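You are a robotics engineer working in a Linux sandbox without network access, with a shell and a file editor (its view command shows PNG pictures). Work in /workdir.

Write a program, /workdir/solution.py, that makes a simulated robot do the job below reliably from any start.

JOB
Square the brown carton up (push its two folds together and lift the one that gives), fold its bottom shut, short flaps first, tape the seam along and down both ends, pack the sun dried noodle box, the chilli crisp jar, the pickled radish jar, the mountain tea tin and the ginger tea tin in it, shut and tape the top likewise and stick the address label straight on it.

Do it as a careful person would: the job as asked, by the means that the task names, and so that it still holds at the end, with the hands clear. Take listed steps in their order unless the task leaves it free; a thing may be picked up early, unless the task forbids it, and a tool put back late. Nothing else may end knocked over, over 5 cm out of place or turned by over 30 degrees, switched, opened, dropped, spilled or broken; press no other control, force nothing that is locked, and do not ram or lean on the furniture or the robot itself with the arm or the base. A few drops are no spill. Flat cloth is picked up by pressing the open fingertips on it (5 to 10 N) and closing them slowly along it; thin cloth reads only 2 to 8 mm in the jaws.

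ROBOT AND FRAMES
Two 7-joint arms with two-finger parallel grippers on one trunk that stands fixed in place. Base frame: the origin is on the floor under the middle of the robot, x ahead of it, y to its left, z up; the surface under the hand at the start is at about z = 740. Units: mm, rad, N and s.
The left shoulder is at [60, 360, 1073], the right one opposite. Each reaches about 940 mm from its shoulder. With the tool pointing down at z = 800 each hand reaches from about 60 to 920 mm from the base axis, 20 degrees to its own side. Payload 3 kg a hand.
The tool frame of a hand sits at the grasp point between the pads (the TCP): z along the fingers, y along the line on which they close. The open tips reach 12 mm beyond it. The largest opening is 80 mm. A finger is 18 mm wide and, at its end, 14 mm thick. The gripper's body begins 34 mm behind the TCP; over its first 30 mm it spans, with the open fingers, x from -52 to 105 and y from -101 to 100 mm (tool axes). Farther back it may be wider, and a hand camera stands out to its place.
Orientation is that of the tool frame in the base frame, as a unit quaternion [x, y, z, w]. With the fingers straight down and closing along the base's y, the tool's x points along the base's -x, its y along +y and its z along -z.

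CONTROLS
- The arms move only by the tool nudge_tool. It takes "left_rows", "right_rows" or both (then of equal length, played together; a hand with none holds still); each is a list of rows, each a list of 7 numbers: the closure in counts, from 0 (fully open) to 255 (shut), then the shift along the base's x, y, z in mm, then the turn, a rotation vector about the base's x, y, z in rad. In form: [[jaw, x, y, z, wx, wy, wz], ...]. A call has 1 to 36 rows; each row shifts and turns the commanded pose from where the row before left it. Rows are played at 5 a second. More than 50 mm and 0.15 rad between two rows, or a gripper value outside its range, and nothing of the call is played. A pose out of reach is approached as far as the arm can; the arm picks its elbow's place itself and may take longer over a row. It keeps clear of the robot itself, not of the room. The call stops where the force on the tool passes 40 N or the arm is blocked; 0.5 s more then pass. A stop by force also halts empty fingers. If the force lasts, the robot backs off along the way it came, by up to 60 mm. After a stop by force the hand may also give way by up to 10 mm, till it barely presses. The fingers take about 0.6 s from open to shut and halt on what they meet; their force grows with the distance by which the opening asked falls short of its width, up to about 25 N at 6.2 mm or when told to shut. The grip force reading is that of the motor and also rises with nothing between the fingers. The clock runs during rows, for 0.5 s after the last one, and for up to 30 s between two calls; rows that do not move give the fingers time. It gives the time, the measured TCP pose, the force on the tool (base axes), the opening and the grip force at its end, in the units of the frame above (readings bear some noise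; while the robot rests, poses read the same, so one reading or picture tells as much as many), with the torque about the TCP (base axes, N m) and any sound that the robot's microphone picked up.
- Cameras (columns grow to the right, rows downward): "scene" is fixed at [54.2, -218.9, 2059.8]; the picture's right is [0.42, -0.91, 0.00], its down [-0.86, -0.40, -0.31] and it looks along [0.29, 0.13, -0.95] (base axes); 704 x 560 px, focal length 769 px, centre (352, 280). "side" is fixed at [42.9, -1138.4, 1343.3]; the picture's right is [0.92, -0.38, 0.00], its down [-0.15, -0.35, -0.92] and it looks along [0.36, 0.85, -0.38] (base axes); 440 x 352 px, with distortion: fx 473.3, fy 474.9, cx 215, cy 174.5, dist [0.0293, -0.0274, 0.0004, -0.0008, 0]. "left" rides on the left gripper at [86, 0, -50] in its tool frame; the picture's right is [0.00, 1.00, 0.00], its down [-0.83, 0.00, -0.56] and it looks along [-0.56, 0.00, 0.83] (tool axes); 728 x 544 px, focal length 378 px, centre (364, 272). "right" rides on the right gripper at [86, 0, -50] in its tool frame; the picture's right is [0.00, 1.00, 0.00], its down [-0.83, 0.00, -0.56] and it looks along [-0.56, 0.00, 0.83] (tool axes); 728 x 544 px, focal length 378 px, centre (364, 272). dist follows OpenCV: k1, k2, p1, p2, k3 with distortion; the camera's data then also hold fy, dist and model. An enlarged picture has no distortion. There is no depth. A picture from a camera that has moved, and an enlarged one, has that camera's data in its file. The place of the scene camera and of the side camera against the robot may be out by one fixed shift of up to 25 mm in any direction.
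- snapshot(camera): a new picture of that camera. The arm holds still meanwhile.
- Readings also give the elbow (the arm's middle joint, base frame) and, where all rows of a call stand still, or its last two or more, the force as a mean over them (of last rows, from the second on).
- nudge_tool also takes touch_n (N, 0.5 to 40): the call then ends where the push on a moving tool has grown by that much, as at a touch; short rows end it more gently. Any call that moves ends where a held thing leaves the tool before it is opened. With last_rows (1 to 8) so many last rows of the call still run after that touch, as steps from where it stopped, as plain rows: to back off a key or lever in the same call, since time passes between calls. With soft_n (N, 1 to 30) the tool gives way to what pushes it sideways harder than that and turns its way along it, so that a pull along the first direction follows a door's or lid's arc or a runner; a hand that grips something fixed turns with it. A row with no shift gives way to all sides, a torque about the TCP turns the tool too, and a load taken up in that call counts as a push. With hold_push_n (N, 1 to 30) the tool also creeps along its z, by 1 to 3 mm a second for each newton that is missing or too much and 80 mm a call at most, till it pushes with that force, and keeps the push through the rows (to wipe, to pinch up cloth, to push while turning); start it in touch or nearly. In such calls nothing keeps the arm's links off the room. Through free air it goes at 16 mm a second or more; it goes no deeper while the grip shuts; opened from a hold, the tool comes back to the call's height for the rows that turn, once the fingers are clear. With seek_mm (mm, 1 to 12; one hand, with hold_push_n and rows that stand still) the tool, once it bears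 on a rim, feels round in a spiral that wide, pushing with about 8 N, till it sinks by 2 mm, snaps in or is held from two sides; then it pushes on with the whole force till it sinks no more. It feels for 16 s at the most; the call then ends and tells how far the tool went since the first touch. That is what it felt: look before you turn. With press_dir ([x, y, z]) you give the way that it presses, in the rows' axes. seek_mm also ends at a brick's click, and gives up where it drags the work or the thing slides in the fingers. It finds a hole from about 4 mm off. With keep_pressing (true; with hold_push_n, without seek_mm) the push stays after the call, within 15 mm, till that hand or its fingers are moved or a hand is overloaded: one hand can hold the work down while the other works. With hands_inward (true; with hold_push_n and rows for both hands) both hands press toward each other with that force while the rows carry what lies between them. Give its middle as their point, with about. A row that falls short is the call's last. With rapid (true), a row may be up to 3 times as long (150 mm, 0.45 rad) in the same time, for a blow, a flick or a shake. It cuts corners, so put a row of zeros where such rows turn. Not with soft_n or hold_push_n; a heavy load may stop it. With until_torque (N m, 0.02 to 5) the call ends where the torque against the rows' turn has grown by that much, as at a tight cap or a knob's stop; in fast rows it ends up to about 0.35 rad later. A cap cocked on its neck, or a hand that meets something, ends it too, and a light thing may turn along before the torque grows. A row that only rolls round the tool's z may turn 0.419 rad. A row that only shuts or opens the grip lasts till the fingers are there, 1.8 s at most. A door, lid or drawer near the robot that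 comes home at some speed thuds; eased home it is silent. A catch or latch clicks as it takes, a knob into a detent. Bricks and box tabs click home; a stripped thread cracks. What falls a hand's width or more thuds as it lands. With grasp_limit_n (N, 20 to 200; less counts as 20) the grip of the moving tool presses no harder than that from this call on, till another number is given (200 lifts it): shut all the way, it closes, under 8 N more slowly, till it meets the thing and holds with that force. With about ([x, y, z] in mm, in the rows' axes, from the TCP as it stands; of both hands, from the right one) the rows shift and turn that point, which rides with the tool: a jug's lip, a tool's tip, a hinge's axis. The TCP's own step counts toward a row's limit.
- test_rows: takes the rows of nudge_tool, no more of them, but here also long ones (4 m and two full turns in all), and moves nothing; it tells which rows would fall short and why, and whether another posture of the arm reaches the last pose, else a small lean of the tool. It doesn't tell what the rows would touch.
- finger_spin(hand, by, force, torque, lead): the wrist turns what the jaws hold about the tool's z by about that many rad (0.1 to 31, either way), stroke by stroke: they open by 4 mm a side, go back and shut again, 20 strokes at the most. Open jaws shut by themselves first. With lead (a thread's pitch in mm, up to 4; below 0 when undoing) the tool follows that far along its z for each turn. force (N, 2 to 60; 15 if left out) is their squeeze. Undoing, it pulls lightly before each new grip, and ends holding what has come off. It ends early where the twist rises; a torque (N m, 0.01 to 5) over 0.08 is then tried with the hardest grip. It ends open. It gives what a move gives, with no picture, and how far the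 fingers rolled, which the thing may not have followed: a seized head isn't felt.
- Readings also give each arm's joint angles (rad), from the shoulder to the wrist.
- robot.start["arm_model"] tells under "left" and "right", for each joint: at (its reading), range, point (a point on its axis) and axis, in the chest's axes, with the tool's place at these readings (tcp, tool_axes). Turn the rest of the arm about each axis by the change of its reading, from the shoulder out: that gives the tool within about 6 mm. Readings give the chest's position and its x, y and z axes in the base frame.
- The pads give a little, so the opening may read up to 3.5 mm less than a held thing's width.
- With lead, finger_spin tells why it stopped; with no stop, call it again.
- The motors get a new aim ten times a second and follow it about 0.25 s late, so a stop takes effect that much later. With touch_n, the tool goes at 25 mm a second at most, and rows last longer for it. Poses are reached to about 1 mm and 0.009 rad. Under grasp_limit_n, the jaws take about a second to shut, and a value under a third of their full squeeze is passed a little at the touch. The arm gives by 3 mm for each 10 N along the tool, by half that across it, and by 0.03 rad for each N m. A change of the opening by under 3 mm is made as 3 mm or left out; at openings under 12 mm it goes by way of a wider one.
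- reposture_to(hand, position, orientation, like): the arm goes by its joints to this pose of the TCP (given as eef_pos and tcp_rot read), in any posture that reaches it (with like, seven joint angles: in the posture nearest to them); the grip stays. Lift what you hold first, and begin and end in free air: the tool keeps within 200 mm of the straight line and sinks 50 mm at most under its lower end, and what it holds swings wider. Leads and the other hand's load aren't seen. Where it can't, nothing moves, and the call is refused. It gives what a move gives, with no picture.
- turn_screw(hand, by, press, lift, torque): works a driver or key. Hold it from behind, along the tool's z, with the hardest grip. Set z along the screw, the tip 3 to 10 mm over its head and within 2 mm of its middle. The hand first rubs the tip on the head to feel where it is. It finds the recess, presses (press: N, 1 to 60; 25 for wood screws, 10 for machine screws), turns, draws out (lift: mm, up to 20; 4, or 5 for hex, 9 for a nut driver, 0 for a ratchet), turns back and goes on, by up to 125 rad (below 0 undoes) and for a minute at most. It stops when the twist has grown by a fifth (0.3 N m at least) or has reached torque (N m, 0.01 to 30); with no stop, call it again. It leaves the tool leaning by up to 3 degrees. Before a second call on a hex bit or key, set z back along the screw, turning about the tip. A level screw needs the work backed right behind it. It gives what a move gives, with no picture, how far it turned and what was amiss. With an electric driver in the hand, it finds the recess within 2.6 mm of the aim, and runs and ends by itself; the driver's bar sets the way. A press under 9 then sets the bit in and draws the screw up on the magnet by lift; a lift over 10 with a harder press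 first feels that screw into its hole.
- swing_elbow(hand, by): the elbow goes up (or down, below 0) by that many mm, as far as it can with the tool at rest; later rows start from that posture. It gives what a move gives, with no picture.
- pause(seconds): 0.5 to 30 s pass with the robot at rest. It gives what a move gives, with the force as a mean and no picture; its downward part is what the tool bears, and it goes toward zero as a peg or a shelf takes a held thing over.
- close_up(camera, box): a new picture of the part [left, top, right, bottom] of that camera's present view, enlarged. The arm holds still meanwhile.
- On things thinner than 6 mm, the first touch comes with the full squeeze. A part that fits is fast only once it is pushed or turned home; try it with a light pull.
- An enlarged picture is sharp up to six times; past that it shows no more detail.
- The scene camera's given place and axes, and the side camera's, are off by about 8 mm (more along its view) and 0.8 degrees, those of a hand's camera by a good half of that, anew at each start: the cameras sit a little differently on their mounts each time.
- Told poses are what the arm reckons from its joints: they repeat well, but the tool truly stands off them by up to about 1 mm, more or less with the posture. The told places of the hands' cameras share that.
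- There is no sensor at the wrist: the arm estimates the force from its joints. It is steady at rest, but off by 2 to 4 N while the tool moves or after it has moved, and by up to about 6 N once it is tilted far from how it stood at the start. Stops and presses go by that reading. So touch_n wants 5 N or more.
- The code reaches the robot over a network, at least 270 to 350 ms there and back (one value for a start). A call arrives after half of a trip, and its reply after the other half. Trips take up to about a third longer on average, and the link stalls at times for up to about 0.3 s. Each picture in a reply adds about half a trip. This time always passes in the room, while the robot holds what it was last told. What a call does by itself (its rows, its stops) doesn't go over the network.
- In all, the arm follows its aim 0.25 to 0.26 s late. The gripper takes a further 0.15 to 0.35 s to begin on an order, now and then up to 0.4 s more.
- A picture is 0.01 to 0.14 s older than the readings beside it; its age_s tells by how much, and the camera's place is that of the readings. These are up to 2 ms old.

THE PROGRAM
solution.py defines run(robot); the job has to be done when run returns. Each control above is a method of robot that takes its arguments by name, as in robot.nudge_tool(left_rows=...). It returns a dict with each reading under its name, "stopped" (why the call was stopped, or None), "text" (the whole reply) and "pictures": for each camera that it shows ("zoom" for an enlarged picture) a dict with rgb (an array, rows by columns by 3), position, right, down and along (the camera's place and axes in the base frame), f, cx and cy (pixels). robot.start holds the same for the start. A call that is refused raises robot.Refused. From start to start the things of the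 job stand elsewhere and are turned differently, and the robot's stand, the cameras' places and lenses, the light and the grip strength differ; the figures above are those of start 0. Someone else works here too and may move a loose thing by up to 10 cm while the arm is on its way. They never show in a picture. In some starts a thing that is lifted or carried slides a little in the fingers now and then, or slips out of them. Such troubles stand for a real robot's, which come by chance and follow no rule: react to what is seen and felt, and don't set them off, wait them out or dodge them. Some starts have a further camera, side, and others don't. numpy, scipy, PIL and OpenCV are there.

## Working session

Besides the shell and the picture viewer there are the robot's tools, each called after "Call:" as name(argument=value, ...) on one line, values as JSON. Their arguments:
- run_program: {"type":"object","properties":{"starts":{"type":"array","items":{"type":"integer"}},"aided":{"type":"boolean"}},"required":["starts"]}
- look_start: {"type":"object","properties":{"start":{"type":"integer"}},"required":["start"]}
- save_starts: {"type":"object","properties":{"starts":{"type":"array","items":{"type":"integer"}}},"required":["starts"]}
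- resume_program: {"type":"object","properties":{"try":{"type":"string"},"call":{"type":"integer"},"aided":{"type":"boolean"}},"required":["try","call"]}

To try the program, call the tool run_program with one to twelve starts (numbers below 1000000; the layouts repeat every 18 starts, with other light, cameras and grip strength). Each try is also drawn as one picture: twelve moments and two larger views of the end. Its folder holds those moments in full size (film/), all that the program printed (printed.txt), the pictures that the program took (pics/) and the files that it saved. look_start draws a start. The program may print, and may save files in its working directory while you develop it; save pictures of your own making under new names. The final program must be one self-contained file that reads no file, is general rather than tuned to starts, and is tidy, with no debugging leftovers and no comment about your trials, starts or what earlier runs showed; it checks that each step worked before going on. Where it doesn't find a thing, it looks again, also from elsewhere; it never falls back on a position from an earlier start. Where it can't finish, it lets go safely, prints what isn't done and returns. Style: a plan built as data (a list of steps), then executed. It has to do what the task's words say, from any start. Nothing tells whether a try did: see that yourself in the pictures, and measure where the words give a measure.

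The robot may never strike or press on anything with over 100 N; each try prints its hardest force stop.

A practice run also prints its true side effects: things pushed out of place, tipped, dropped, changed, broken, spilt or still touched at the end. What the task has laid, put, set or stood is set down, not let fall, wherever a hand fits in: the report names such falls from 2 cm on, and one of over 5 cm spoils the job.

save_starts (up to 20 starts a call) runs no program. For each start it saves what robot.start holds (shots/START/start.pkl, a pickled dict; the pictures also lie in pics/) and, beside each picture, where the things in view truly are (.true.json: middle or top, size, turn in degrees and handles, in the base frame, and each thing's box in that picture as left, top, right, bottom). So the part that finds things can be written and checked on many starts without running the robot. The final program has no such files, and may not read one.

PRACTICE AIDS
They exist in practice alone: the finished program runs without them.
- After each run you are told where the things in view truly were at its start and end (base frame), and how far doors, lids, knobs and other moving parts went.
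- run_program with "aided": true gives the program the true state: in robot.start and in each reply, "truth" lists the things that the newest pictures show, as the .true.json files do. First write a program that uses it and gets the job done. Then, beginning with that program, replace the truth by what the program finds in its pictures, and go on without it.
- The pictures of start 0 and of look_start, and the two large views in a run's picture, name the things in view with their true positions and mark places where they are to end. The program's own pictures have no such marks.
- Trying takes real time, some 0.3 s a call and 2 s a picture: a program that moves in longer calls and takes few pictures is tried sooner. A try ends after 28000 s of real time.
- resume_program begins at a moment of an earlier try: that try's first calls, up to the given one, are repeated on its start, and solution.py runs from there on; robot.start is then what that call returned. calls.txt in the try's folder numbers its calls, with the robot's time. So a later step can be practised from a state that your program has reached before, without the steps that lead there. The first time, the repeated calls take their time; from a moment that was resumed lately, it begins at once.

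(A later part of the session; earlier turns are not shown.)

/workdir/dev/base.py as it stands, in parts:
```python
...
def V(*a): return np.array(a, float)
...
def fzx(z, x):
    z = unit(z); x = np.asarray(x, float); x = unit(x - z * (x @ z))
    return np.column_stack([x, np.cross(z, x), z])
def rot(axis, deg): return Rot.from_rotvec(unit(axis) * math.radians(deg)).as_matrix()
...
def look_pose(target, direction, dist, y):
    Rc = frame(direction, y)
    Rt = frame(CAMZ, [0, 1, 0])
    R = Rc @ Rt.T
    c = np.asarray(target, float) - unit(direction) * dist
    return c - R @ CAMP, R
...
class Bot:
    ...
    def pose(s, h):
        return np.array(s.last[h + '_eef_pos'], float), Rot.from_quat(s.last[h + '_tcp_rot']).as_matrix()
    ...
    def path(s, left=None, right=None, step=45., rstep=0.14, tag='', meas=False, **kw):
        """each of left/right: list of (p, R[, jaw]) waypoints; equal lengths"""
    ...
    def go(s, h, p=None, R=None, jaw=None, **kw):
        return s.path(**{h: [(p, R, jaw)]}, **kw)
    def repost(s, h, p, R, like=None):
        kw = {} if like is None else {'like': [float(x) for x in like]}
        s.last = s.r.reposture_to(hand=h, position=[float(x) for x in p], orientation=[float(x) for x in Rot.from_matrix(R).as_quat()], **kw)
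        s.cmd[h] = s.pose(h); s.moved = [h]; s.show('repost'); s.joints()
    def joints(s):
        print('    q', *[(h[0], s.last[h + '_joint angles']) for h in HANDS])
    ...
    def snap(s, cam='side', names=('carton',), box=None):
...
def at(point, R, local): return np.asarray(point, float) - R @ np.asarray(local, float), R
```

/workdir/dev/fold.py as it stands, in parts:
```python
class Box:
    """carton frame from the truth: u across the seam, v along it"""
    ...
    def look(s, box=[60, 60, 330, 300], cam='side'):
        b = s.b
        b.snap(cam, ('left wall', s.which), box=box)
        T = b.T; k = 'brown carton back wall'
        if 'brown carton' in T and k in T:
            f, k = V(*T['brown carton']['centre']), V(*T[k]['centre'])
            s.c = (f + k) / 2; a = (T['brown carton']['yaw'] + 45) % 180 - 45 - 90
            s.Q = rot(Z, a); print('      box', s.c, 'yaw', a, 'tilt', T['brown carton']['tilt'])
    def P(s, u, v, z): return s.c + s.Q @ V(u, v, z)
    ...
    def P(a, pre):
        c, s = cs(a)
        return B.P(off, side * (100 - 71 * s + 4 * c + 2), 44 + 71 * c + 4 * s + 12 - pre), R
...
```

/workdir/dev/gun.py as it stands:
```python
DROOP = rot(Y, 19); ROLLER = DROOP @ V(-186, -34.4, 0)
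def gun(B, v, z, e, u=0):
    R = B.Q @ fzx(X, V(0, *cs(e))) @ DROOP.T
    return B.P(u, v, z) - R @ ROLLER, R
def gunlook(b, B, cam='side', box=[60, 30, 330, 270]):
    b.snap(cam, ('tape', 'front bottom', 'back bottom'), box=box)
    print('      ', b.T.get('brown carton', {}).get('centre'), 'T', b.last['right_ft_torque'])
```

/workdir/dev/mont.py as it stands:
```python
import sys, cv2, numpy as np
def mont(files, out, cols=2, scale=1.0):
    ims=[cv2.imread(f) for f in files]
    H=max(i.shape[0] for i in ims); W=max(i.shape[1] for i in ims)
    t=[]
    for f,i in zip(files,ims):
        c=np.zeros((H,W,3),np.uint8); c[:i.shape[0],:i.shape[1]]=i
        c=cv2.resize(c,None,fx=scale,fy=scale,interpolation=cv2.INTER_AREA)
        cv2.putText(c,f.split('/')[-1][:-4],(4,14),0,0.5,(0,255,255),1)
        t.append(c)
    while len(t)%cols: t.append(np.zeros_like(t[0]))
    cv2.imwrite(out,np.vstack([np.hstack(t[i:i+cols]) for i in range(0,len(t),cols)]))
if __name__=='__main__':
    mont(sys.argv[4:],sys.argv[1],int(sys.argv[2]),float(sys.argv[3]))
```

View /workdir/pics/m.png

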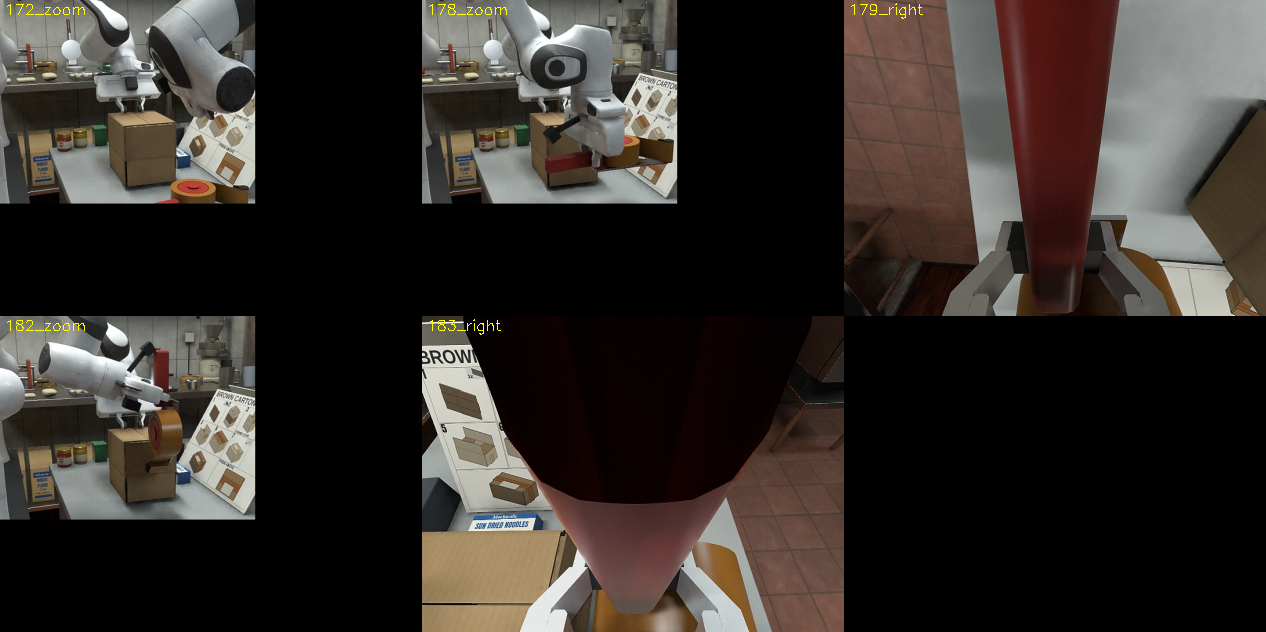

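```bash
cd /workdir; cat dev/base.py dev/fold.py dev/gun.py > solution.py; cat >> solution.py <<'E'
def run(robot):
    b = Bot(robot); B = Box(b, 'bottom'); b.jaw['left'] = 0; b.jaw['right'] = 100
    RL = B.Q @ rot(X, -35) @ fzx(-Z, Y); RT = B.Q @ fzx(-Z, Y)
    b.path(left=[(B.P(0, 70, 48 + 12 + 14), RT), (B.P(0, 70, 48 + 12 + 45), RT, 130)], step=8)
    b.path(left=[at(B.P(0, 70, 52 + 40), RL, [8, 0, 12]), at(B.P(0, 70, 52 - 2), RL, [8, 0, 12])], step=8)
    Rg = rot(Z, 7) @ DROOP.T.T.T @ fzx(-Z, -X); Rg = rot(Z, 7) @ fzx(-Z, -X) @ rot(Y, -16); g = V(409, -398, 769) + rot(Z, 7) @ V(47, 0, 0)
    b.path(right=[(g + V(0, 0, 250), Rg), (g + V(0, 0, 60), Rg)]); b.joints()
    b.path(right=[(g, Rg)], step=15); b.path(right=[(g, Rg, 255)])
    b.path(right=[(g + V(0, 0, 20), Rg), (g + V(0, 0, 120), Rg)], step=10); B.look()
    b.path(right=[gun(B, -230, 30, 60, 30), gun(B, -170, 2, 90), gun(B, -135, 2, 90)], step=30); b.joints()
    box = [160, 130, 300, 270]
    gunlook(b, B, box=box)
    b.path(right=[gun(B, -108, 2, 90)], step=3, touch_n=6); gunlook(b, B, box=box); print(B.Q.T @ (b.pose('right')[0] + b.pose('right')[1] @ ROLLER - B.c))
    b.path(right=[gun(B, -112, 2, 90), gun(B, -112, 25, 90)], step=4); gunlook(b, B, box=box)
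    b.path(right=[gun(B, -112, 52, 90)], step=4); gunlook(b, B, box=box)
E
```

```text
(no output)
```

Call:
resume_program(try="042_start11", call=128, aided=true)

```text
start 11: the program ran to its end; ended at 275 s after 17 calls; force stops 0; side effects: gp carton back bottom is still touched; gp carton front bottom is still touched; picture: runs/044_start11/film.png
truly, at the start (base frame, mm): brown carton middle [378.0, -52.0, 742.0], turned -90.0 degrees; sun dried noodle box middle [630.0, -45.0, 760.0], turned -90.0 degrees; brown carton inside top [336.0, -52.0, 813.0], turned -90.0 degrees; chilli crisp jar middle [311.0, 208.0, 772.0], turned -33.0 degrees; pickled radish jar middle [332.0, 110.0, 772.0], turned 99.0 degrees; mountain tea tin middle [460.0, 184.0, 774.0], turned -88.0 degrees; ginger tea tin middle [518.0, 116.0, 774.0], turned -79.0 degrees; address label middle [625.0, 143.0, 815.0], turned -86.0 degrees; carton leaflet middle [774.0, -150.0, 873.0], turned -90.0 degrees; brown carton back top flap middle [462.0, -192.0, 751.0], turned to 0.0 degrees (shut 90.0, open 0.0); red tape gun middle [500.0, -369.0, 769.0], turned 7.0 degrees; brown carton right top flap middle [458.0, -222.0, 744.0], turned to -0.0 degrees (shut 90.0, open 0.0); brown carton front top flap middle [461.0, -52.0, 742.0], turned to 0.0 degrees (shut 90.0, open 0.0); brown carton left top flap middle [457.0, -22.0, 748.0], turned to 0.0 degrees (shut 90.0, open 0.0); brown carton back wall middle [378.0, -192.0, 751.0], turned to 178.0 degrees (shut 90.0, open 0.0); brown carton right wall middle [378.0, -222.0, 744.0], turned to 2.0 degrees (shut 90.0, open 0.0)
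truly, at the end (base frame, mm): brown carton middle [417.0, -109.0, 859.0], turned -92.0 degrees; sun dried noodle box middle [630.0, -45.0, 760.0], turned -90.0 degrees; brown carton inside top [488.0, -112.0, 901.0], turned -92.0 degrees; chilli crisp jar middle [311.0, 208.0, 772.0], turned -33.0 degrees; pickled radish jar middle [371.0, 225.0, 772.0], turned 99.0 degrees; mountain tea tin middle [442.0, 225.0, 774.0], turned -90.0 degrees; ginger tea tin middle [505.0, 225.0, 774.0], turned -90.0 degrees; address label middle [625.0, 143.0, 815.0], turned -86.0 degrees; brown carton left bottom flap middle [491.0, -46.0, 904.0], turned to 89.5 degrees (shut 90.0, open 0.0); brown carton left wall middle [493.0, -10.0, 859.0], turned to 89.7 degrees (shut 90.0, open 0.0); brown carton front bottom flap middle [452.0, -110.0, 909.0], turned to 87.5 degrees (shut 90.0, open 0.0); brown carton back bottom flap middle [525.0, -114.0, 909.0], turned to 87.6 degrees (shut 90.0, open 0.0); brown carton back wall middle [560.0, -115.0, 859.0], turned to 90.3 degrees (shut 90.0, open 0.0); brown carton right bottom flap middle [486.0, -178.0, 904.0], turned to 89.5 degrees (shut 90.0, open 0.0); brown carton left top flap middle [493.0, -10.0, 779.0], turned to -0.0 degrees (shut 90.0, open 0.0); brown carton front top flap middle [417.0, -109.0, 775.0], turned to 0.6 degrees (shut 90.0, open 0.0)
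truly, parts that move: brown carton back top flap turns from 90 (shut) to 0 (open) degrees: 0 at the start, 0 to 1.2 on the way, 1.2 at the end; brown carton right top flap turns from 90 (shut) to 0 (open) degrees: -0 at the start, -0 to -0 on the way, -0 at the end; brown carton front top flap turns from 90 (shut) to 0 (open) degrees: 0 at the start, 0 to 0.8 on the way, 0.6 at the end; brown carton left top flap turns from 90 (shut) to 0 (open) degrees: 0 at the start, 0 to 0 on the way, -0 at the end; brown carton back wall turns from 90 (shut) to 0 (open) degrees: 178 at the start, 90.3 to 178 on the way, 90.3 at the end; brown carton right wall turns from 90 (shut) to 0 (open) degrees: 2 at the start, 2 to 89.7 on the way, 89.7 at the end; brown carton left bottom flap turns from 90 (shut) to 0 (open) degrees: 89.2 at the start, 87.2 to 90 on the way, 89.5 at the end; brown carton left wall turns from 90 (shut) to 0 (open) degrees: 89.4 at the start, 89.4 to 89.7 on the way, 89.7 at the end
   SNAP C back bottom 82.3; C front bottom 83.0; C left bottom 89.2; C left wall 89.4; C right bottom 89.2
      box [ 486.  -112.5  859. ] yaw -2.0 tilt 90
 t 233.2 | l [487.2 -41.2 958.4] F[ 1.   0.1 -1.1] w38.8 
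    off left [-1.2  1.3 -5.6] 0.004
 t 236.3 | l [488.3 -41.  923.8] F[ 0.5 -1.1 13.3] w37.6 
 t 243.9 | r [ 454.1 -392.5  828.2] F[ 0.3 -0.6  0.4] w49.0 
    q ('l', [-1.728, -0.333, 2.398, 2.213, 1.319, 0.698, -1.941]) ('r', [0.407, 0.178, -0.26, 2.686, 1.515, 0.037, -1.473])
 t 245.6 | r [ 455.1 -392.3  768.8] F[-0.7 -1.3  1.4] w49.0 
 t 247.6 | r [ 454.4 -392.1  768.9] F[ 0.1 -1.4  1. ] w22.0 
 t 251.1 | r [ 454.2 -393.1  887.8] F[ 0.2 -0.5 -3.7] w22.0 
   SNAP C back bottom 90.3; C front bottom 90.3; C left bottom 90.0; C left wall 89.7; C right bottom 90.0
      box [ 488. -112.  859.] yaw -2.0 tilt 90
 t 254.9 | r [ 465.8 -369.9  923.9] F[-0.9  0.1 -0.7] w0.0 stopped in row 5 (right hand): the held thing left the tool; the commanded pose is now the measured one
    >> heard: thud
    off right [ -16.3  -88.6 -123.1] 2.689
    q ('l', [-1.723, -0.326, 2.393, 2.215, 1.319, 0.698, -1.943]) ('r', [-0.223, -0.208, 0.286, 2.803, 1.34, 0.293, -0.841])
   SNAP C back bottom 87.6; C front bottom 87.4
       [416.0, -109.0, 859.0] T [-0.04, -0.19, -0.11]
 t 268.6 | r [ 482.9 -255.4 1049.4] F[ 0.8 -1.1  0.2] w0.0 
   SNAP C back bottom 87.6; C front bottom 87.5
       [417.0, -109.0, 859.0] T [0.18, -0.12, 0.07]
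[  -1.5 -108.2    4.6]
 t 271.4 | r [ 483.6 -259.2 1071.7] F[-1.9  0.   0.4] w0.0 
   SNAP C back bottom 87.6; C front bottom 87.5
       [417.0, -109.0, 859.0] T [0.12, -0.01, 0.07]
 t 274.1 | r [ 483.1 -259.1 1099.1] F[-1.4 -3.4  2.7] w0.0 
   SNAP C back bottom 87.6; C front bottom 87.5
       [417.0, -109.0, 859.0] T [0.25, 0.0, 0.14]
```

```bash
cd /workdir; tail -9 runs/044*/calls.txt; python3 dev/mont.py pics/m.png 4 0.75 $(ls $(ls -d runs/* | tail -1)/pics/*.png | tail -4)
```

```text
137 254.9 s nudge_tool
138 255.3 s close_up
139 263.5 s nudge_tool
140 268.6 s nudge_tool
141 269.0 s close_up
142 271.4 s nudge_tool
143 271.7 s close_up
144 274.1 s nudge_tool
145 274.5 s close_up
```

View /workdir/pics/m.png

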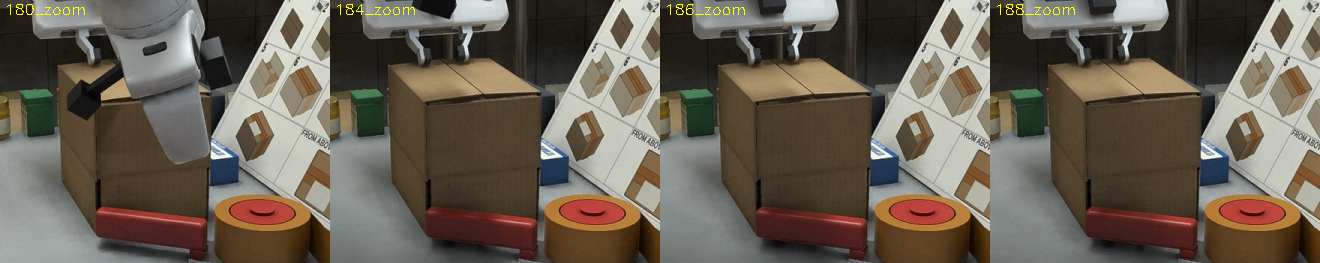

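```bash
cd /workdir; cat dev/base.py dev/fold.py dev/gun.py > solution.py; cat >> solution.py <<'E'
def run(robot):
    b = Bot(robot); B = Box(b, 'bottom'); b.jaw['left'] = 130
    p0, R0 = b.cmd['right']; p1, R1 = gun(B, -230, 30, 60, 30); o = Rot.from_matrix(R1 @ R0.T).as_rotvec()
    for k in (0, .1, .2, .3, .4, .6, 1):
        b.go('right', p0 + (p1 - p0) * k, Rot.from_rotvec(o * k).as_matrix() @ R0, step=30)
        b.snap('side', ('tape',), box=[130, 60, 350, 280]); p, R = b.pose('right')
        if 'red tape gun' in b.T: print(R.T @ (V(*b.T['red tape gun']['centre']) - p), b.last['right_ft_torque'], b.last['right_gripper_force'])
        if b.last['stopped']: break
E
```

```text
(no output)
```

Call:
resume_program(try="044_start11", call=135, aided=true)

```text
start 11: the program ran to its end; ended at 265 s after 15 calls; force stops 0; side effects: gp carton back bottom is still touched; gp carton front bottom is still touched; gp gun is still touched; picture: runs/045_start11/film.png
truly, at the start (base frame, mm): brown carton middle [378.0, -52.0, 742.0], turned -90.0 degrees; sun dried noodle box middle [630.0, -45.0, 760.0], turned -90.0 degrees; brown carton inside top [336.0, -52.0, 813.0], turned -90.0 degrees; chilli crisp jar middle [311.0, 208.0, 772.0], turned -33.0 degrees; pickled radish jar middle [332.0, 110.0, 772.0], turned 99.0 degrees; mountain tea tin middle [460.0, 184.0, 774.0], turned -88.0 degrees; ginger tea tin middle [518.0, 116.0, 774.0], turned -79.0 degrees; address label middle [625.0, 143.0, 815.0], turned -86.0 degrees; carton leaflet middle [774.0, -150.0, 873.0], turned -90.0 degrees; brown carton back top flap middle [462.0, -192.0, 751.0], turned to 0.0 degrees (shut 90.0, open 0.0); red tape gun middle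 [500.0, -369.0, 769.0], turned 7.0 degrees; brown carton right top flap middle [458.0, -222.0, 744.0], turned to -0.0 degrees (shut 90.0, open 0.0); brown carton front top flap middle [461.0, -52.0, 742.0], turned to 0.0 degrees (shut 90.0, open 0.0); brown carton left top flap middle [457.0, -22.0, 748.0], turned to 0.0 degrees (shut 90.0, open 0.0); brown carton back wall middle [378.0, -192.0, 751.0], turned to 178.0 degrees (shut 90.0, open 0.0); brown carton right wall middle [378.0, -222.0, 744.0], turned to 2.0 degrees (shut 90.0, open 0.0)
truly, at the end (base frame, mm): brown carton middle [417.0, -109.0, 859.0], turned -92.0 degrees; sun dried noodle box middle [630.0, -45.0, 760.0], turned -90.0 degrees; brown carton inside top [488.0, -112.0, 901.0], turned -92.0 degrees; chilli crisp jar middle [311.0, 208.0, 772.0], turned -33.0 degrees; pickled radish jar middle [371.0, 225.0, 772.0], turned 99.0 degrees; mountain tea tin middle [442.0, 225.0, 774.0], turned -90.0 degrees; ginger tea tin middle [505.0, 225.0, 774.0], turned -90.0 degrees; address label middle [625.0, 143.0, 815.0], turned -86.0 degrees; brown carton left bottom flap middle [491.0, -46.0, 903.0], turned to 90.0 degrees (shut 90.0, open 0.0); brown carton left wall middle [493.0, -10.0, 859.0], turned to 89.7 degrees (shut 90.0, open 0.0); red tape gun middle [521.0, -364.0, 988.0], turned -57.0 degrees; brown carton front bottom flap middle [452.0, -110.0, 907.0], turned to 90.3 degrees (shut 90.0, open 0.0); brown carton back bottom flap middle [525.0, -114.0, 907.0], turned to 90.3 degrees (shut 90.0, open 0.0); brown carton back wall middle [560.0, -115.0, 859.0], turned to 90.3 degrees (shut 90.0, open 0.0); brown carton right bottom flap middle [486.0, -178.0, 903.0], turned to 90.0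 degrees (shut 90.0, open 0.0); brown carton left top flap middle [493.0, -10.0, 779.0], turned to -0.0 degrees (shut 90.0, open 0.0)
truly, parts that move: brown carton back top flap turns from 90 (shut) to 0 (open) degrees: 0 at the start, 0 to 1.2 on the way, 1.2 at the end; brown carton right top flap turns from 90 (shut) to 0 (open) degrees: -0 at the start, -0 to -0 on the way, -0 at the end; brown carton front top flap turns from 90 (shut) to 0 (open) degrees: 0 at the start, 0 to 0.8 on the way, 0.8 at the end; brown carton left top flap turns from 90 (shut) to 0 (open) degrees: 0 at the start, 0 to 0 on the way, -0 at the end; brown carton back wall turns from 90 (shut) to 0 (open) degrees: 178 at the start, 90.3 to 178 on the way, 90.3 at the end; brown carton right wall turns from 90 (shut) to 0 (open) degrees: 2 at the start, 2 to 89.6 on the way, 89.6 at the end; brown carton left bottom flap turns from 90 (shut) to 0 (open) degrees: 89.2 at the start, 87.2 to 90 on the way, 90 at the end; brown carton left wall turns from 90 (shut) to 0 (open) degrees: 89.4 at the start, 89.4 to 89.7 on the way, 89.7 at the end
   SNAP C back bottom 90.3; C front bottom 90.3; C left bottom 90.0; C left wall 89.7; C right bottom 90.0
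      box [ 488. -112.  859.] yaw -2.0 tilt 90
 t 252.7 | r [ 454.7 -393.4  887.8] F[ 0.4 -0.4 -3.7] w22.0 
   SNAP red tape gun [500.0, -370.0, 885.0] y7.0 t3
[-45.1  17.9  15.8] [-0.1, 0.21, -0.02] 26.1
 t 254.6 | r [ 460.4 -380.7  905.8] F[-1.7 -0.3 -5.5] w22.0 
   SNAP red tape gun [510.0, -368.0, 909.0] y-5.0 t11
[-45.8  17.   15.6] [-0.06, 0.0, -0.08] 25.3
 t 256.6 | r [ 466.1 -369.6  923.7] F[-0.6 -0.3 -3.9] w22.0 
   SNAP red tape gun [516.0, -369.0, 931.0] y-17.0 t23
[-45.3  16.6  14.7] [0.04, 0.24, 0.07] 25.9
 t 258.7 | r [ 471.4 -357.7  941.9] F[-0.5  0.8 -4.7] w22.0 
   SNAP red tape gun [521.0, -368.0, 950.0] y-29.0 t34
[-45.5  17.3  16. ] [0.04, 0.28, 0.04] 26.3
 t 260.6 | r [ 477.5 -346.2  960.1] F[-1.7  0.2 -5.4] w22.0 
   SNAP red tape gun [523.0, -369.0, 967.0] y-40.0 t45
[-46.1  16.5  15.5] [0.35, 0.0, -0.24] 25.9
 t 263.2 | r [ 486.  -329.3  988.9] F[-0.2  0.5 -4.1] w22.0 
    >> right hand out of reach, approached as far as the arm can: row 5 (row 5: joint 4, 6 at its end (1 is at the shoulder); short by 10.0 mm and 0.14 rad)
    off right [-3.1 -4.1 -6.6] 0.142
   SNAP red tape gun [522.0, -366.0, 988.0] y-56.0 t60
[-46.   16.7  15.9] [0.24, 0.12, -0.08] 25.8
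 t 264.8 | r [ 486.8 -326.7  991. ] F[-0.1  1.1 -5. ] w22.0 
    >> right hand out of reach, approached as far as the arm can: row 1 (row 1: joint 4, 6 at its end (1 is at the shoulder); short by 6.0 mm and 0.087 rad)
    off right [-25.4 -47.  -76.3] 1.245
   SNAP red tape gun [521.0, -364.0, 988.0] y-57.0 t61
[-45.3  16.7  15.4] [0.27, -0.01, -0.21] 26.1
```

```bash
cd /workdir; python3 dev/mont.py pics/m.png 4 0.7 $(ls $(ls -d runs/* | tail -1)/pics/*.png | tail -7)
```

```text
(no output)
```

View /workdir/pics/m.png

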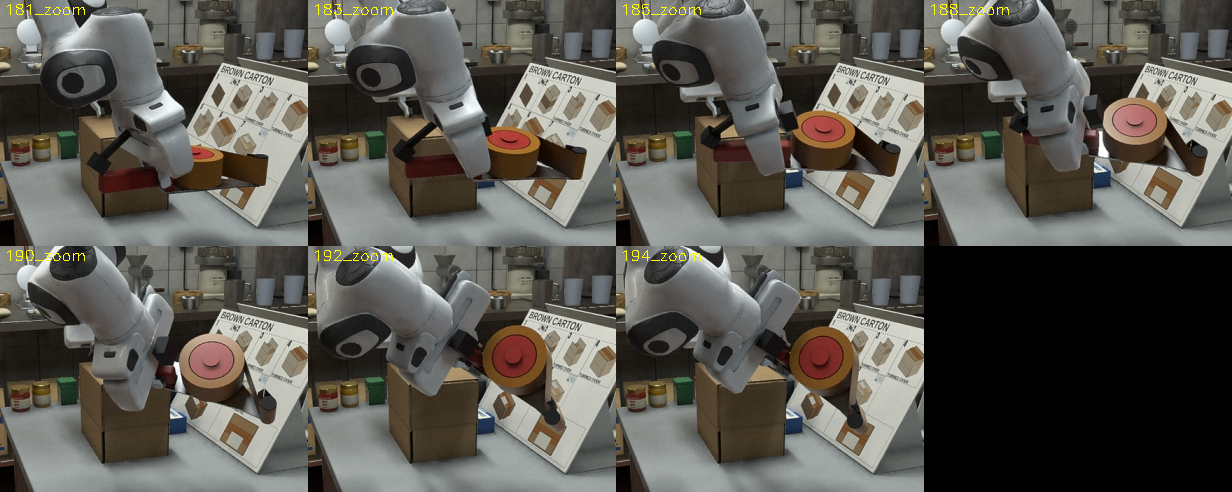

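```bash
cd /workdir; cat dev/base.py dev/fold.py dev/gun.py > solution.py; cat >> solution.py <<'E'
def run(robot):
    b = Bot(robot); b.jaw['left'] = 130
    b.path(left=[(b.cmd['left'][0] + V(0, 0, 40), None)], step=10); B = Box(b, 'bottom')
    RL = B.Q @ rot(X, -35) @ fzx(-Z, Y)
    b.path(left=[at(B.P(0, 70, 52 + 40), RL, [8, 0, 12]), at(B.P(0, 70, 52 - 2), RL, [8, 0, 12])], step=8); B.look()
    box = [160, 130, 300, 270]
    b.path(right=[gun(B, -130, 2, 90)]); gunlook(b, B, box=box)
    b.path(right=[gun(B, -108, 2, 90)], step=3, touch_n=6); gunlook(b, B, box=box); print(B.Q.T @ (b.pose('right')[0] + b.pose('right')[1] @ ROLLER - B.c))
    b.path(right=[gun(B, -110, 2, 90), gun(B, -110, 25, 90)], step=4); gunlook(b, B, box=box)
    b.path(right=[gun(B, -110, 48, 90)], step=4); gunlook(b, B, box=box)
E
```

```text
(no output)
```

Call:
resume_program(try="043_start11", call=141, aided=true)

```text
start 11: the program ran to its end; ended at 273 s after 12 calls; force stops 0; side effects: gp carton back bottom is still touched; gp carton front bottom is still touched; gp gun is still touched; picture: runs/046_start11/film.png
truly, at the start (base frame, mm): brown carton middle [378.0, -52.0, 742.0], turned -90.0 degrees; sun dried noodle box middle [630.0, -45.0, 760.0], turned -90.0 degrees; brown carton inside top [336.0, -52.0, 813.0], turned -90.0 degrees; chilli crisp jar middle [311.0, 208.0, 772.0], turned -33.0 degrees; pickled radish jar middle [332.0, 110.0, 772.0], turned 99.0 degrees; mountain tea tin middle [460.0, 184.0, 774.0], turned -88.0 degrees; ginger tea tin middle [518.0, 116.0, 774.0], turned -79.0 degrees; address label middle [625.0, 143.0, 815.0], turned -86.0 degrees; carton leaflet middle [774.0, -150.0, 873.0], turned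 -90.0 degrees; brown carton back top flap middle [462.0, -192.0, 751.0], turned to 0.0 degrees (shut 90.0, open 0.0); red tape gun middle [500.0, -369.0, 769.0], turned 7.0 degrees; brown carton right top flap middle [458.0, -222.0, 744.0], turned to -0.0 degrees (shut 90.0, open 0.0); brown carton front top flap middle [461.0, -52.0, 742.0], turned to 0.0 degrees (shut 90.0, open 0.0); brown carton left top flap middle [457.0, -22.0, 748.0], turned to 0.0 degrees (shut 90.0, open 0.0); brown carton back wall middle [378.0, -192.0, 751.0], turned to 178.0 degrees (shut 90.0, open 0.0); brown carton right wall middle [378.0, -222.0, 744.0], turned to 2.0 degrees (shut 90.0, open 0.0)
truly, at the end (base frame, mm): brown carton middle [414.0, -100.0, 859.0], turned -94.0 degrees; sun dried noodle box middle [630.0, -45.0, 760.0], turned -90.0 degrees; brown carton inside top [486.0, -105.0, 901.0], turned -94.0 degrees; chilli crisp jar middle [311.0, 208.0, 772.0], turned -33.0 degrees; pickled radish jar middle [371.0, 225.0, 772.0], turned 99.0 degrees; mountain tea tin middle [442.0, 225.0, 774.0], turned -90.0 degrees; ginger tea tin middle [505.0, 225.0, 774.0], turned -90.0 degrees; address label middle [625.0, 143.0, 815.0], turned -86.0 degrees; brown carton left bottom flap middle [490.0, -40.0, 903.0], turned to 90.0 degrees (shut 90.0, open 0.0); brown carton left wall middle [493.0, -4.0, 859.0], turned to 89.5 degrees (shut 90.0, open 0.0); red tape gun middle [475.0, -269.0, 1044.0], turned -84.0 degrees; brown carton front bottom flap middle [450.0, -102.0, 907.0], turned to 90.3 degrees (shut 90.0, open 0.0); brown carton back bottom flap middle [522.0, -109.0, 907.0], turned to 90.3 degrees (shut 90.0, open 0.0); brown carton back wall middle [558.0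, -111.0, 859.0], turned to 90.5 degrees (shut 90.0, open 0.0); brown carton right bottom flap middle [481.0, -172.0, 903.0], turned to 90.0 degrees (shut 90.0, open 0.0); brown carton left top flap middle [493.0, -4.0, 779.0], turned to -0.0 degrees (shut 90.0, open 0.0)
truly, parts that move: brown carton back top flap turns from 90 (shut) to 0 (open) degrees: 0 at the start, 0 to 1.2 on the way, 1.2 at the end; brown carton right top flap turns from 90 (shut) to 0 (open) degrees: -0 at the start, -0 to -0 on the way, -0 at the end; brown carton front top flap turns from 90 (shut) to 0 (open) degrees: 0 at the start, 0 to 0.7 on the way, 0.7 at the end; brown carton left top flap turns from 90 (shut) to 0 (open) degrees: 0 at the start, 0 to 0 on the way, -0 at the end; brown carton back wall turns from 90 (shut) to 0 (open) degrees: 178 at the start, 90.5 to 178 on the way, 90.5 at the end; brown carton right wall turns from 90 (shut) to 0 (open) degrees: 2 at the start, 2 to 89.5 on the way, 89.5 at the end; brown carton left bottom flap turns from 90 (shut) to 0 (open) degrees: 89.2 at the start, 87.7 to 90 on the way, 90 at the end; brown carton left wall turns from 90 (shut) to 0 (open) degrees: 89.4 at the start, 89.3 to 89.5 on the way, 89.5 at the end
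 t 259.7 | l [487.7 -22.9 954.3] F[ 0.5  0.2 -1.3] w39.1 
    off left [ -1.5   1.3 -10.4] 0.009
   SNAP C back bottom 61.4; C front bottom 59.2; C left bottom 87.7; C left wall 89.5; C right bottom 87.9
      box [ 485.  -100.5  859. ] yaw -4.0 tilt 90
 t 262.5 | l [490.1 -29.5 923.6] F[ 0.3 -0.9 22.8] w38.4 
   SNAP C back bottom 90.3; C front bottom 90.3; C left bottom 90.0; C left wall 89.5; C right bottom 90.0
      box [ 485.5 -105.5  859. ] yaw -4.0 tilt 90
 t 264.1 | r [ 473.8 -269.7 1046.8] F[-1.3 -3.4 -2.6] w22.0 
   SNAP C back bottom 90.3; C front bottom 90.3; red tape gun [474.0, -287.0, 998.0] y46.0 t90
       [414.0, -100.0, 859.0] T [0.24, 0.05, 0.38]
 t 267.1 | r [ 475.2 -249.9 1046.5] F[-1.  -6.5 -1.1] w22.0 
   SNAP C back bottom 90.3; C front bottom 90.3; red tape gun [475.0, -268.0, 999.0] y-87.0 t90
       [414.0, -100.0, 859.0] T [-0.37, 0.3, 0.2]
[  -0.2 -114.2    0.8]
 t 269.9 | r [ 474.9 -250.8 1069.5] F[-0.9 -4.5 -3.8] w22.0 
   SNAP C back bottom 90.3; C front bottom 90.3; red tape gun [475.0, -269.0, 1022.0] y-85.0 t90
       [414.0, -100.0, 859.0] T [-0.34, 0.18, 0.08]
 t 272.6 | r [ 474.8 -250.7 1092.3] F[-0.7 -4.5 -2.6] w22.0 
   SNAP C back bottom 90.3; C front bottom 90.3; red tape gun [475.0, -269.0, 1044.0] y-84.0 t90
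       [414.0, -100.0, 859.0] T [-0.1, 0.03, 0.21]
```

```bash
cd /workdir; tail -2 runs/046*/calls.txt; python3 dev/mont.py pics/m.png 4 0.75 $(ls $(ls -d runs/* | tail -1)/pics/*.png | tail -4)
```

```text
152 272.6 s nudge_tool
153 272.9 s close_up
```

View /workdir/pics/m.png

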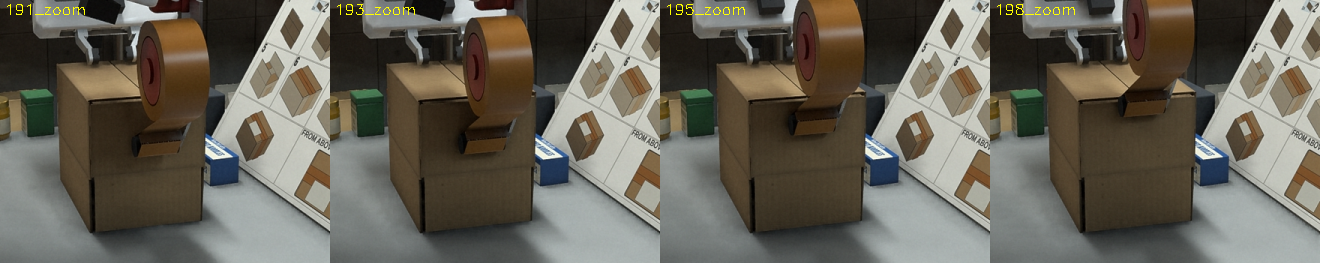

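```bash
cd /workdir; cat dev/base.py dev/fold.py dev/gun.py > solution.py; cat >> solution.py <<'E'
def run(robot):
    b = Bot(robot); b.jaw['left'] = 130; B = Box(b, 'bottom')
    box = [160, 120, 300, 260]
    def rel(): print('   roller', B.Q.T @ (b.pose('right')[0] + b.pose('right')[1] @ ROLLER - B.c))
    b.path(right=[gun(B, -125, 48, 90), gun(B, -125, 2, 90)])
    b.path(right=[gun(B, -98, 2, 90)], step=3); rel(); print(b.last['right_ft_torque'])
    b.path(right=[gun(B, -98, 40, 90)], step=4); gunlook(b, B, box=box)
    b.path(right=[gun(B, -125, 40, 90), gun(B, -125, 80, 90), gun(B, -95, 80, 75)], step=20)
    b.path(right=[gun(B, -95, 59, 75)], step=3); rel()
    b.path(right=[gun(B, -50, 59, 75)], step=5); gunlook(b, B, box=box)
    b.path(right=[gun(B, -50, 80, 75), gun(B, -95, 80, 110)], step=20); gunlook(b, B, box=box)
    b.path(right=[gun(B, -95, 59, 110)], step=3); rel()
    b.path(right=[gun(B, -40, 59, 110)], step=5); gunlook(b, B, box=box)
E
```

```text
(no output)
```

Call:
resume_program(try="046_start11", call=153, aided=true)

```text
start 11: the program ran to its end; ended at 305 s after 15 calls; force stops 0; side effects: gp carton back bottom is still touched; gp carton front bottom is still touched; gp gun is still touched; picture: runs/047_start11/film.png
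truly, at the start (base frame, mm): brown carton middle [378.0, -52.0, 742.0], turned -90.0 degrees; sun dried noodle box middle [630.0, -45.0, 760.0], turned -90.0 degrees; brown carton inside top [336.0, -52.0, 813.0], turned -90.0 degrees; chilli crisp jar middle [311.0, 208.0, 772.0], turned -33.0 degrees; pickled radish jar middle [332.0, 110.0, 772.0], turned 99.0 degrees; mountain tea tin middle [460.0, 184.0, 774.0], turned -88.0 degrees; ginger tea tin middle [518.0, 116.0, 774.0], turned -79.0 degrees; address label middle [625.0, 143.0, 815.0], turned -86.0 degrees; carton leaflet middle [774.0, -150.0, 873.0], turned -90.0 degrees; brown carton back top flap middle [462.0, -192.0, 751.0], turned to 0.0 degrees (shut 90.0, open 0.0); red tape gun middle [500.0, -369.0, 769.0], turned 7.0 degrees; brown carton right top flap middle [458.0, -222.0, 744.0], turned to -0.0 degrees (shut 90.0, open 0.0); brown carton front top flap middle [461.0, -52.0, 742.0], turned to 0.0 degrees (shut 90.0, open 0.0); brown carton left top flap middle [457.0, -22.0, 748.0], turned to 0.0 degrees (shut 90.0, open 0.0); brown carton back wall middle [378.0, -192.0, 751.0], turned to 178.0 degrees (shut 90.0, open 0.0); brown carton right wall middle [378.0, -222.0, 744.0], turned to 2.0 degrees (shut 90.0, open 0.0)
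truly, at the end (base frame, mm): brown carton middle [414.0, -100.0, 859.0], turned -94.0 degrees; sun dried noodle box middle [630.0, -45.0, 760.0], turned -90.0 degrees; brown carton inside top [486.0, -105.0, 901.0], turned -94.0 degrees; chilli crisp jar middle [311.0, 208.0, 772.0], turned -33.0 degrees; pickled radish jar middle [371.0, 225.0, 772.0], turned 99.0 degrees; mountain tea tin middle [442.0, 225.0, 774.0], turned -90.0 degrees; ginger tea tin middle [505.0, 225.0, 774.0], turned -90.0 degrees; address label middle [625.0, 143.0, 815.0], turned -86.0 degrees; brown carton left bottom flap middle [490.0, -40.0, 903.0], turned to 90.0 degrees (shut 90.0, open 0.0); brown carton left wall middle [493.0, -4.0, 859.0], turned to 89.5 degrees (shut 90.0, open 0.0); red tape gun middle [476.0, -241.0, 1034.0], turned 87.0 degrees; brown carton front bottom flap middle [450.0, -103.0, 907.0], turned to 90.3 degrees (shut 90.0, open 0.0); brown carton back bottom flap middle [522.0, -109.0, 907.0], turned to 90.3 degrees (shut 90.0, open 0.0); brown carton back wall middle [558.0, -111.0, 859.0], turned to 90.5 degrees (shut 90.0, open 0.0); brown carton right bottom flap middle [481.0, -172.0, 903.0], turned to 90.0 degrees (shut 90.0, open 0.0); brown carton left top flap middle [493.0, -4.0, 779.0], turned to -0.0 degrees (shut 90.0, open 0.0)
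truly, parts that move: brown carton back top flap turns from 90 (shut) to 0 (open) degrees: 0 at the start, 0 to 0 on the way, 0 at the end; brown carton right top flap turns from 90 (shut) to 0 (open) degrees: -0 at the start, -0 to -0 on the way, -0 at the end; brown carton front top flap turns from 90 (shut) to 0 (open) degrees: 0 at the start, 0 to 0 on the way, 0 at the end; brown carton left top flap turns from 90 (shut) to 0 (open) degrees: 0 at the start, 0 to 0 on the way, -0 at the end; brown carton back wall turns from 90 (shut) to 0 (open) degrees: 178 at the start, 90.5 to 178 on the way, 90.5 at the end; brown carton right wall turns from 90 (shut) to 0 (open) degrees: 2 at the start, 2 to 2 on the way, 2 at the end; brown carton left bottom flap turns from 90 (shut) to 0 (open) degrees: 90 at the start, 87.7 to 90 on the way, 90 at the end; brown carton left wall turns from 90 (shut) to 0 (open) degrees: 89.3 at the start, 89.3 to 89.5 on the way, 89.5 at the end
   SNAP C back bottom 90.3; C front bottom 90.3; C left bottom 90.0; C left wall 89.5; C right bottom 90.0
      box [ 486.  -105.5  859. ] yaw -4.0 tilt 90
 t 275.2 | r [ 475. -264. 1047.] F[ 0.3 -1.7 -2.4] w22.0 
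 t 278.0 | r [ 476.6 -239.  1047.1] F[-0.8 -7.7 -3.5] w23.2 
   roller [   0.3 -101.6    1.7]
[-0.66, -0.11, 0.12]
 t 280.9 | r [ 476.5 -238.5 1085.3] F[ 0.1 -7.7 -4.2] w23.2 
    >> heard: rip, rip
   SNAP C back bottom 90.3; C front bottom 90.3; red tape gun [476.0, -260.0, 1038.0] y-95.0 t90
       [414.0, -100.0, 859.0] T [-0.67, -0.07, 0.13]
 t 284.1 | r [ 480.5 -184.1 1127.7] F[ 0.  -0.5 -3.8] w22.0 
 t 286.3 | r [ 479.7 -183.2 1114. ] F[-0.4 -0.5 25.7] w22.0 
    >> heard: rip
    off right [-0.7  2.2  7.4] 0.009
   roller [  0.1 -91.7  66.3]
 t 288.4 | r [ 481.  -169.2 1112.8] F[ 0.8 -2.7  2.6] w22.0 stopped in row 5 (left hand): the arm was blocked (hand on something outside); the commanded pose is now the measured one
    off right [ -2.6 -28.7   6.2] 0.018
   SNAP C back bottom 90.3; C front bottom 90.3; red tape gun [480.0, -199.0, 1070.0] y-94.0 t90
       [414.0, -100.0, 859.0] T [0.17, 0.13, 0.13]
 t 289.9 | r [ 480.3 -168.3 1112.7] F[ 1.3 -3.3  1.9] w22.0 
    >> right hand out of reach, approached as far as the arm can: row 1 (row 1: the arm would meet the other arm; short by 15.0 mm and 0.0 rad)
    off right [  7.6 127.7  10.7] 0.627
   SNAP C back bottom 90.3; C front bottom 90.3; red tape gun [479.0, -198.0, 1070.0] y-94.0 t90
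       [414.0, -100.0, 859.0] T [0.22, 0.09, 0.28]
 t 301.0 | r [ 472.5 -295.3 1082.2] F[-0.5 -1.6  0.2] w22.4 
    >> heard: rip
   roller [ -1.4 -94.9  59.9]
 t 304.0 | r [ 474.9 -240.4 1082.2] F[ 1.7 -2.5  3.5] w22.0 
    >> heard: rip, rip
   SNAP C back bottom 90.3; C front bottom 90.3; red tape gun [476.0, -241.0, 1034.0] y87.0 t90
       [414.0, -100.0, 859.0] T [0.58, -0.16, 0.37]
```

```bash
cd /workdir; tail -2 runs/047*/calls.txt; python3 dev/mont.py pics/m.png 4 0.75 $(ls $(ls -d runs/* | tail -1)/pics/*.png | tail -4)
```

```text
167 304.0 s nudge_tool
168 304.4 s close_up
```

View /workdir/pics/m.png

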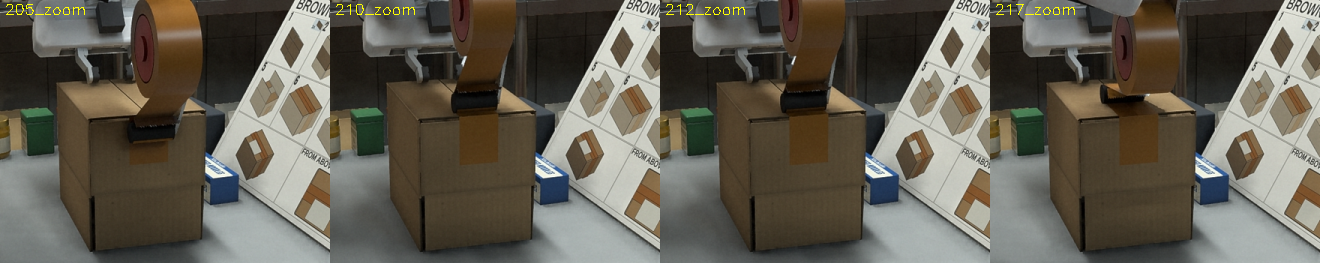

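```bash
cd /workdir; cat dev/base.py dev/fold.py dev/gun.py > solution.py; cat >> solution.py <<'E'
def run(robot):
    b = Bot(robot); b.jaw['left'] = 130; B = Box(b, 'bottom')
    box = [140, 110, 300, 270]
    def rel(): print('   roller', B.Q.T @ (b.pose('right')[0] + b.pose('right')[1] @ ROLLER - B.c))
    b.path(left=[(b.cmd['left'][0] + V(0, 60, 60), None)], step=15); gunlook(b, B, box=box)
    p, R = look_pose(B.P(0, 104, 20), [-0.5, -0.75, -0.45], 330, [0.8, -0.5, 0])
    b.go('left', V(520, 300, 1080)); b.repost('left', p, R)
    lb = [184, 120, 544, 390]
    b.path(right=[gun(B, -30, 60, 90), gun(B, 30, 62, 65), gun(B, 100, 62, 45)], step=8); rel(); gunlook(b, B, 'left', lb)
    b.path(right=[gun(B, 112, 60, 42), gun(B, 116, 50, 38), gun(B, 115, 25, 35), gun(B, 115, 4, 35)], step=5); rel(); gunlook(b, B, 'left', lb)
    for e in (45, 55, 65):
        b.path(right=[gun(B, 116 + (e - 45) * .5, 4, e)], rstep=0.05); gunlook(b, B, 'left', lb)
    b.path(right=[gun(B, 135, -10, 65)], step=5); gunlook(b, B, 'left', lb)
E
```

```text
(no output)
```

Call:
resume_program(try="047_start11", call=168, aided=true)

```text
start 11: the program ran to its end; ended at 338 s after 19 calls; force stops 0; side effects: gp gun on the floor; picture: runs/048_start11/film.png
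truly, at the start (base frame, mm): brown carton middle [378.0, -52.0, 742.0], turned -90.0 degrees; sun dried noodle box middle [630.0, -45.0, 760.0], turned -90.0 degrees; brown carton inside top [336.0, -52.0, 813.0], turned -90.0 degrees; chilli crisp jar middle [311.0, 208.0, 772.0], turned -33.0 degrees; pickled radish jar middle [332.0, 110.0, 772.0], turned 99.0 degrees; mountain tea tin middle [460.0, 184.0, 774.0], turned -88.0 degrees; ginger tea tin middle [518.0, 116.0, 774.0], turned -79.0 degrees; address label middle [625.0, 143.0, 815.0], turned -86.0 degrees; carton leaflet middle [774.0, -150.0, 873.0], turned -90.0 degrees; brown carton back top flap middle [462.0, -192.0, 751.0], turned to 0.0 degrees (shut 90.0, open 0.0); red tape gun middle [500.0, -369.0, 769.0], turned 7.0 degrees; brown carton right top flap middle [458.0, -222.0, 744.0], turned to -0.0 degrees (shut 90.0, open 0.0); brown carton front top flap middle [461.0, -52.0, 742.0], turned to 0.0 degrees (shut 90.0, open 0.0); brown carton left top flap middle [457.0, -22.0, 748.0], turned to 0.0 degrees (shut 90.0, open 0.0); brown carton back wall middle [378.0, -192.0, 751.0], turned to 178.0 degrees (shut 90.0, open 0.0); brown carton right wall middle [378.0, -222.0, 744.0], turned to 2.0 degrees (shut 90.0, open 0.0)
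truly, at the end (base frame, mm): brown carton middle [416.0, -72.0, 859.0], turned -92.0 degrees; sun dried noodle box middle [630.0, -45.0, 760.0], turned -90.0 degrees; brown carton inside top [488.0, -75.0, 901.0], turned -92.0 degrees; chilli crisp jar middle [311.0, 208.0, 772.0], turned -33.0 degrees; pickled radish jar middle [371.0, 225.0, 772.0], turned 99.0 degrees; mountain tea tin middle [442.0, 225.0, 774.0], turned -90.0 degrees; ginger tea tin middle [505.0, 225.0, 774.0], turned -90.0 degrees; address label middle [625.0, 143.0, 815.0], turned -86.0 degrees; brown carton back bottom flap middle [531.0, -77.0, 929.0], turned to 52.3 degrees (shut 90.0, open 0.0); brown carton front bottom flap middle [444.0, -73.0, 929.0], turned to 52.1 degrees (shut 90.0, open 0.0); brown carton left bottom flap middle [490.0, -9.0, 905.0], turned to 87.1 degrees (shut 90.0, open 0.0); brown carton right bottom flap middle [485.0, -141.0, 905.0], turned to 87.1 degrees (shut 90.0, open 0.0); brown carton left wall middle [492.0, 27.0, 859.0], turned to 89.7 degrees (shut 90.0, open 0.0); label feeder middle [658.0, 145.0, 777.0], turned -86.0 degrees; brown carton back wall middle [560.0, -78.0, 859.0], turned to 90.3 degrees (shut 90.0, open 0.0); brown carton right wall middle [484.0, -177.0, 859.0], turned to 89.7 degrees (shut 90.0, open 0.0)
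truly, parts that move: brown carton back top flap turns from 90 (shut) to 0 (open) degrees: 0 at the start, 0 to 0 on the way, 0 at the end; brown carton right top flap turns from 90 (shut) to 0 (open) degrees: -0 at the start, -0 to 4 on the way, 4 at the end; brown carton front top flap turns from 90 (shut) to 0 (open) degrees: 0 at the start, 0 to 0.3 on the way, 0 at the end; brown carton left top flap turns from 90 (shut) to 0 (open) degrees: 0 at the start, -0.1 to 0 on the way, -0.1 at the end; brown carton back wall turns from 90 (shut) to 0 (open) degrees: 178 at the start, 90.3 to 178 on the way, 90.3 at the end; brown carton right wall turns from 90 (shut) to 0 (open) degrees: 2 at the start, 2 to 89.7 on the way, 89.7 at the end; brown carton left bottom flap turns from 90 (shut) to 0 (open) degrees: 90 at the start, 87.1 to 90 on the way, 87.1 at the end; brown carton left wall turns from 90 (shut) to 0 (open) degrees: 89.5 at the start, 89.5 to 89.7 on the way, 89.7 at the end
   SNAP C back bottom 87.8; C front bottom 87.7; C left bottom 89.5; C left wall 89.5; C right bottom 89.5
      box [ 486.5 -105.5  859. ] yaw -4.0 tilt 90
 t 308.7 | l [489.9  30.6 983.1] F[ 1.4  0.2 -0.3] w39.1 
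    off left [-0.8  0.1 -2.9] 0.002
   SNAP C back bottom 52.3; C front bottom 52.1
       [416.0, -72.0, 859.0] T [0.26, -0.12, 0.49]
 t 312.3 | l [ 520.2  299.6 1077.1] F[-0.3  0.7 -0.7] w39.1 
repost t 316.2 | l [ 602.6  160.9 1025.1] F[ 2.3 -1.8 -1.6] w39.1 
    q ('l', [-0.864, 0.586, 1.244, 1.897, -0.063, 1.171, -1.765]) ('r', [-0.581, -0.953, 1.129, 2.728, 2.796, 0.281, 1.716])
 t 324.4 | r [ 493.6    6.2 1094.9] F[-1.6 -3.2  3.2] w0.0 
    >> right hand out of reach, approached as far as the arm can: row 2 (row 2: joint 5, 6 at its end (1 is at the shoulder); short by 10.0 mm and 0.035 rad)
    off right [ -7.4 -95.   18.1] 0.253
   roller [ 1.7 46.9 58.3]
   SNAP C back bottom 52.3; C front bottom 52.1
       [416.0, -72.0, 859.0] T [0.17, 0.13, 0.42]
 t 328.1 | r [ 494.9   10.1 1072.3] F[-2.  -2.5  1.9] w0.0 
    off right [  -8.9 -131.4   74.4] 0.42
   roller [ 4.2 49.6 36.2]
   SNAP C back bottom 52.3; C front bottom 52.1
       [416.0, -72.0, 859.0] T [0.07, 0.03, 0.37]
 t 330.3 | r [ 492.7  -14.9 1093.3] F[-1.4 -2.6  0.2] w0.0 
    off right [  -9.4 -132.1   74.5] 0.417
   SNAP C back bottom 52.3; C front bottom 52.1
       [416.0, -72.0, 859.0] T [0.01, -0.11, 0.56]
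 t 332.5 | r [ 491.5  -37.7 1109.4] F[-0.1 -1.1  1.7] w0.0 
    off right [  -8.9 -131.2   74.3] 0.416
   SNAP C back bottom 52.3; C front bottom 52.1
       [416.0, -72.0, 859.0] T [0.09, 0.14, 0.05]
 t 334.7 | r [ 489.3  -63.5 1120.7] F[ 0.7 -1.5  0. ] w0.0 
    off right [  -9.3 -131.    74.6] 0.415
   SNAP C back bottom 52.3; C front bottom 52.1
       [416.0, -72.0, 859.0] T [0.02, 0.06, 0.12]
 t 336.9 | r [ 490.4  -55.3 1107. ] F[-0.6 -2.   1.3] w0.0 
    off right [  -8.8 -131.8   74.9] 0.413
   SNAP C back bottom 52.3; C front bottom 52.1
       [416.0, -72.0, 859.0] T [0.0, 0.16, 0.38]
```

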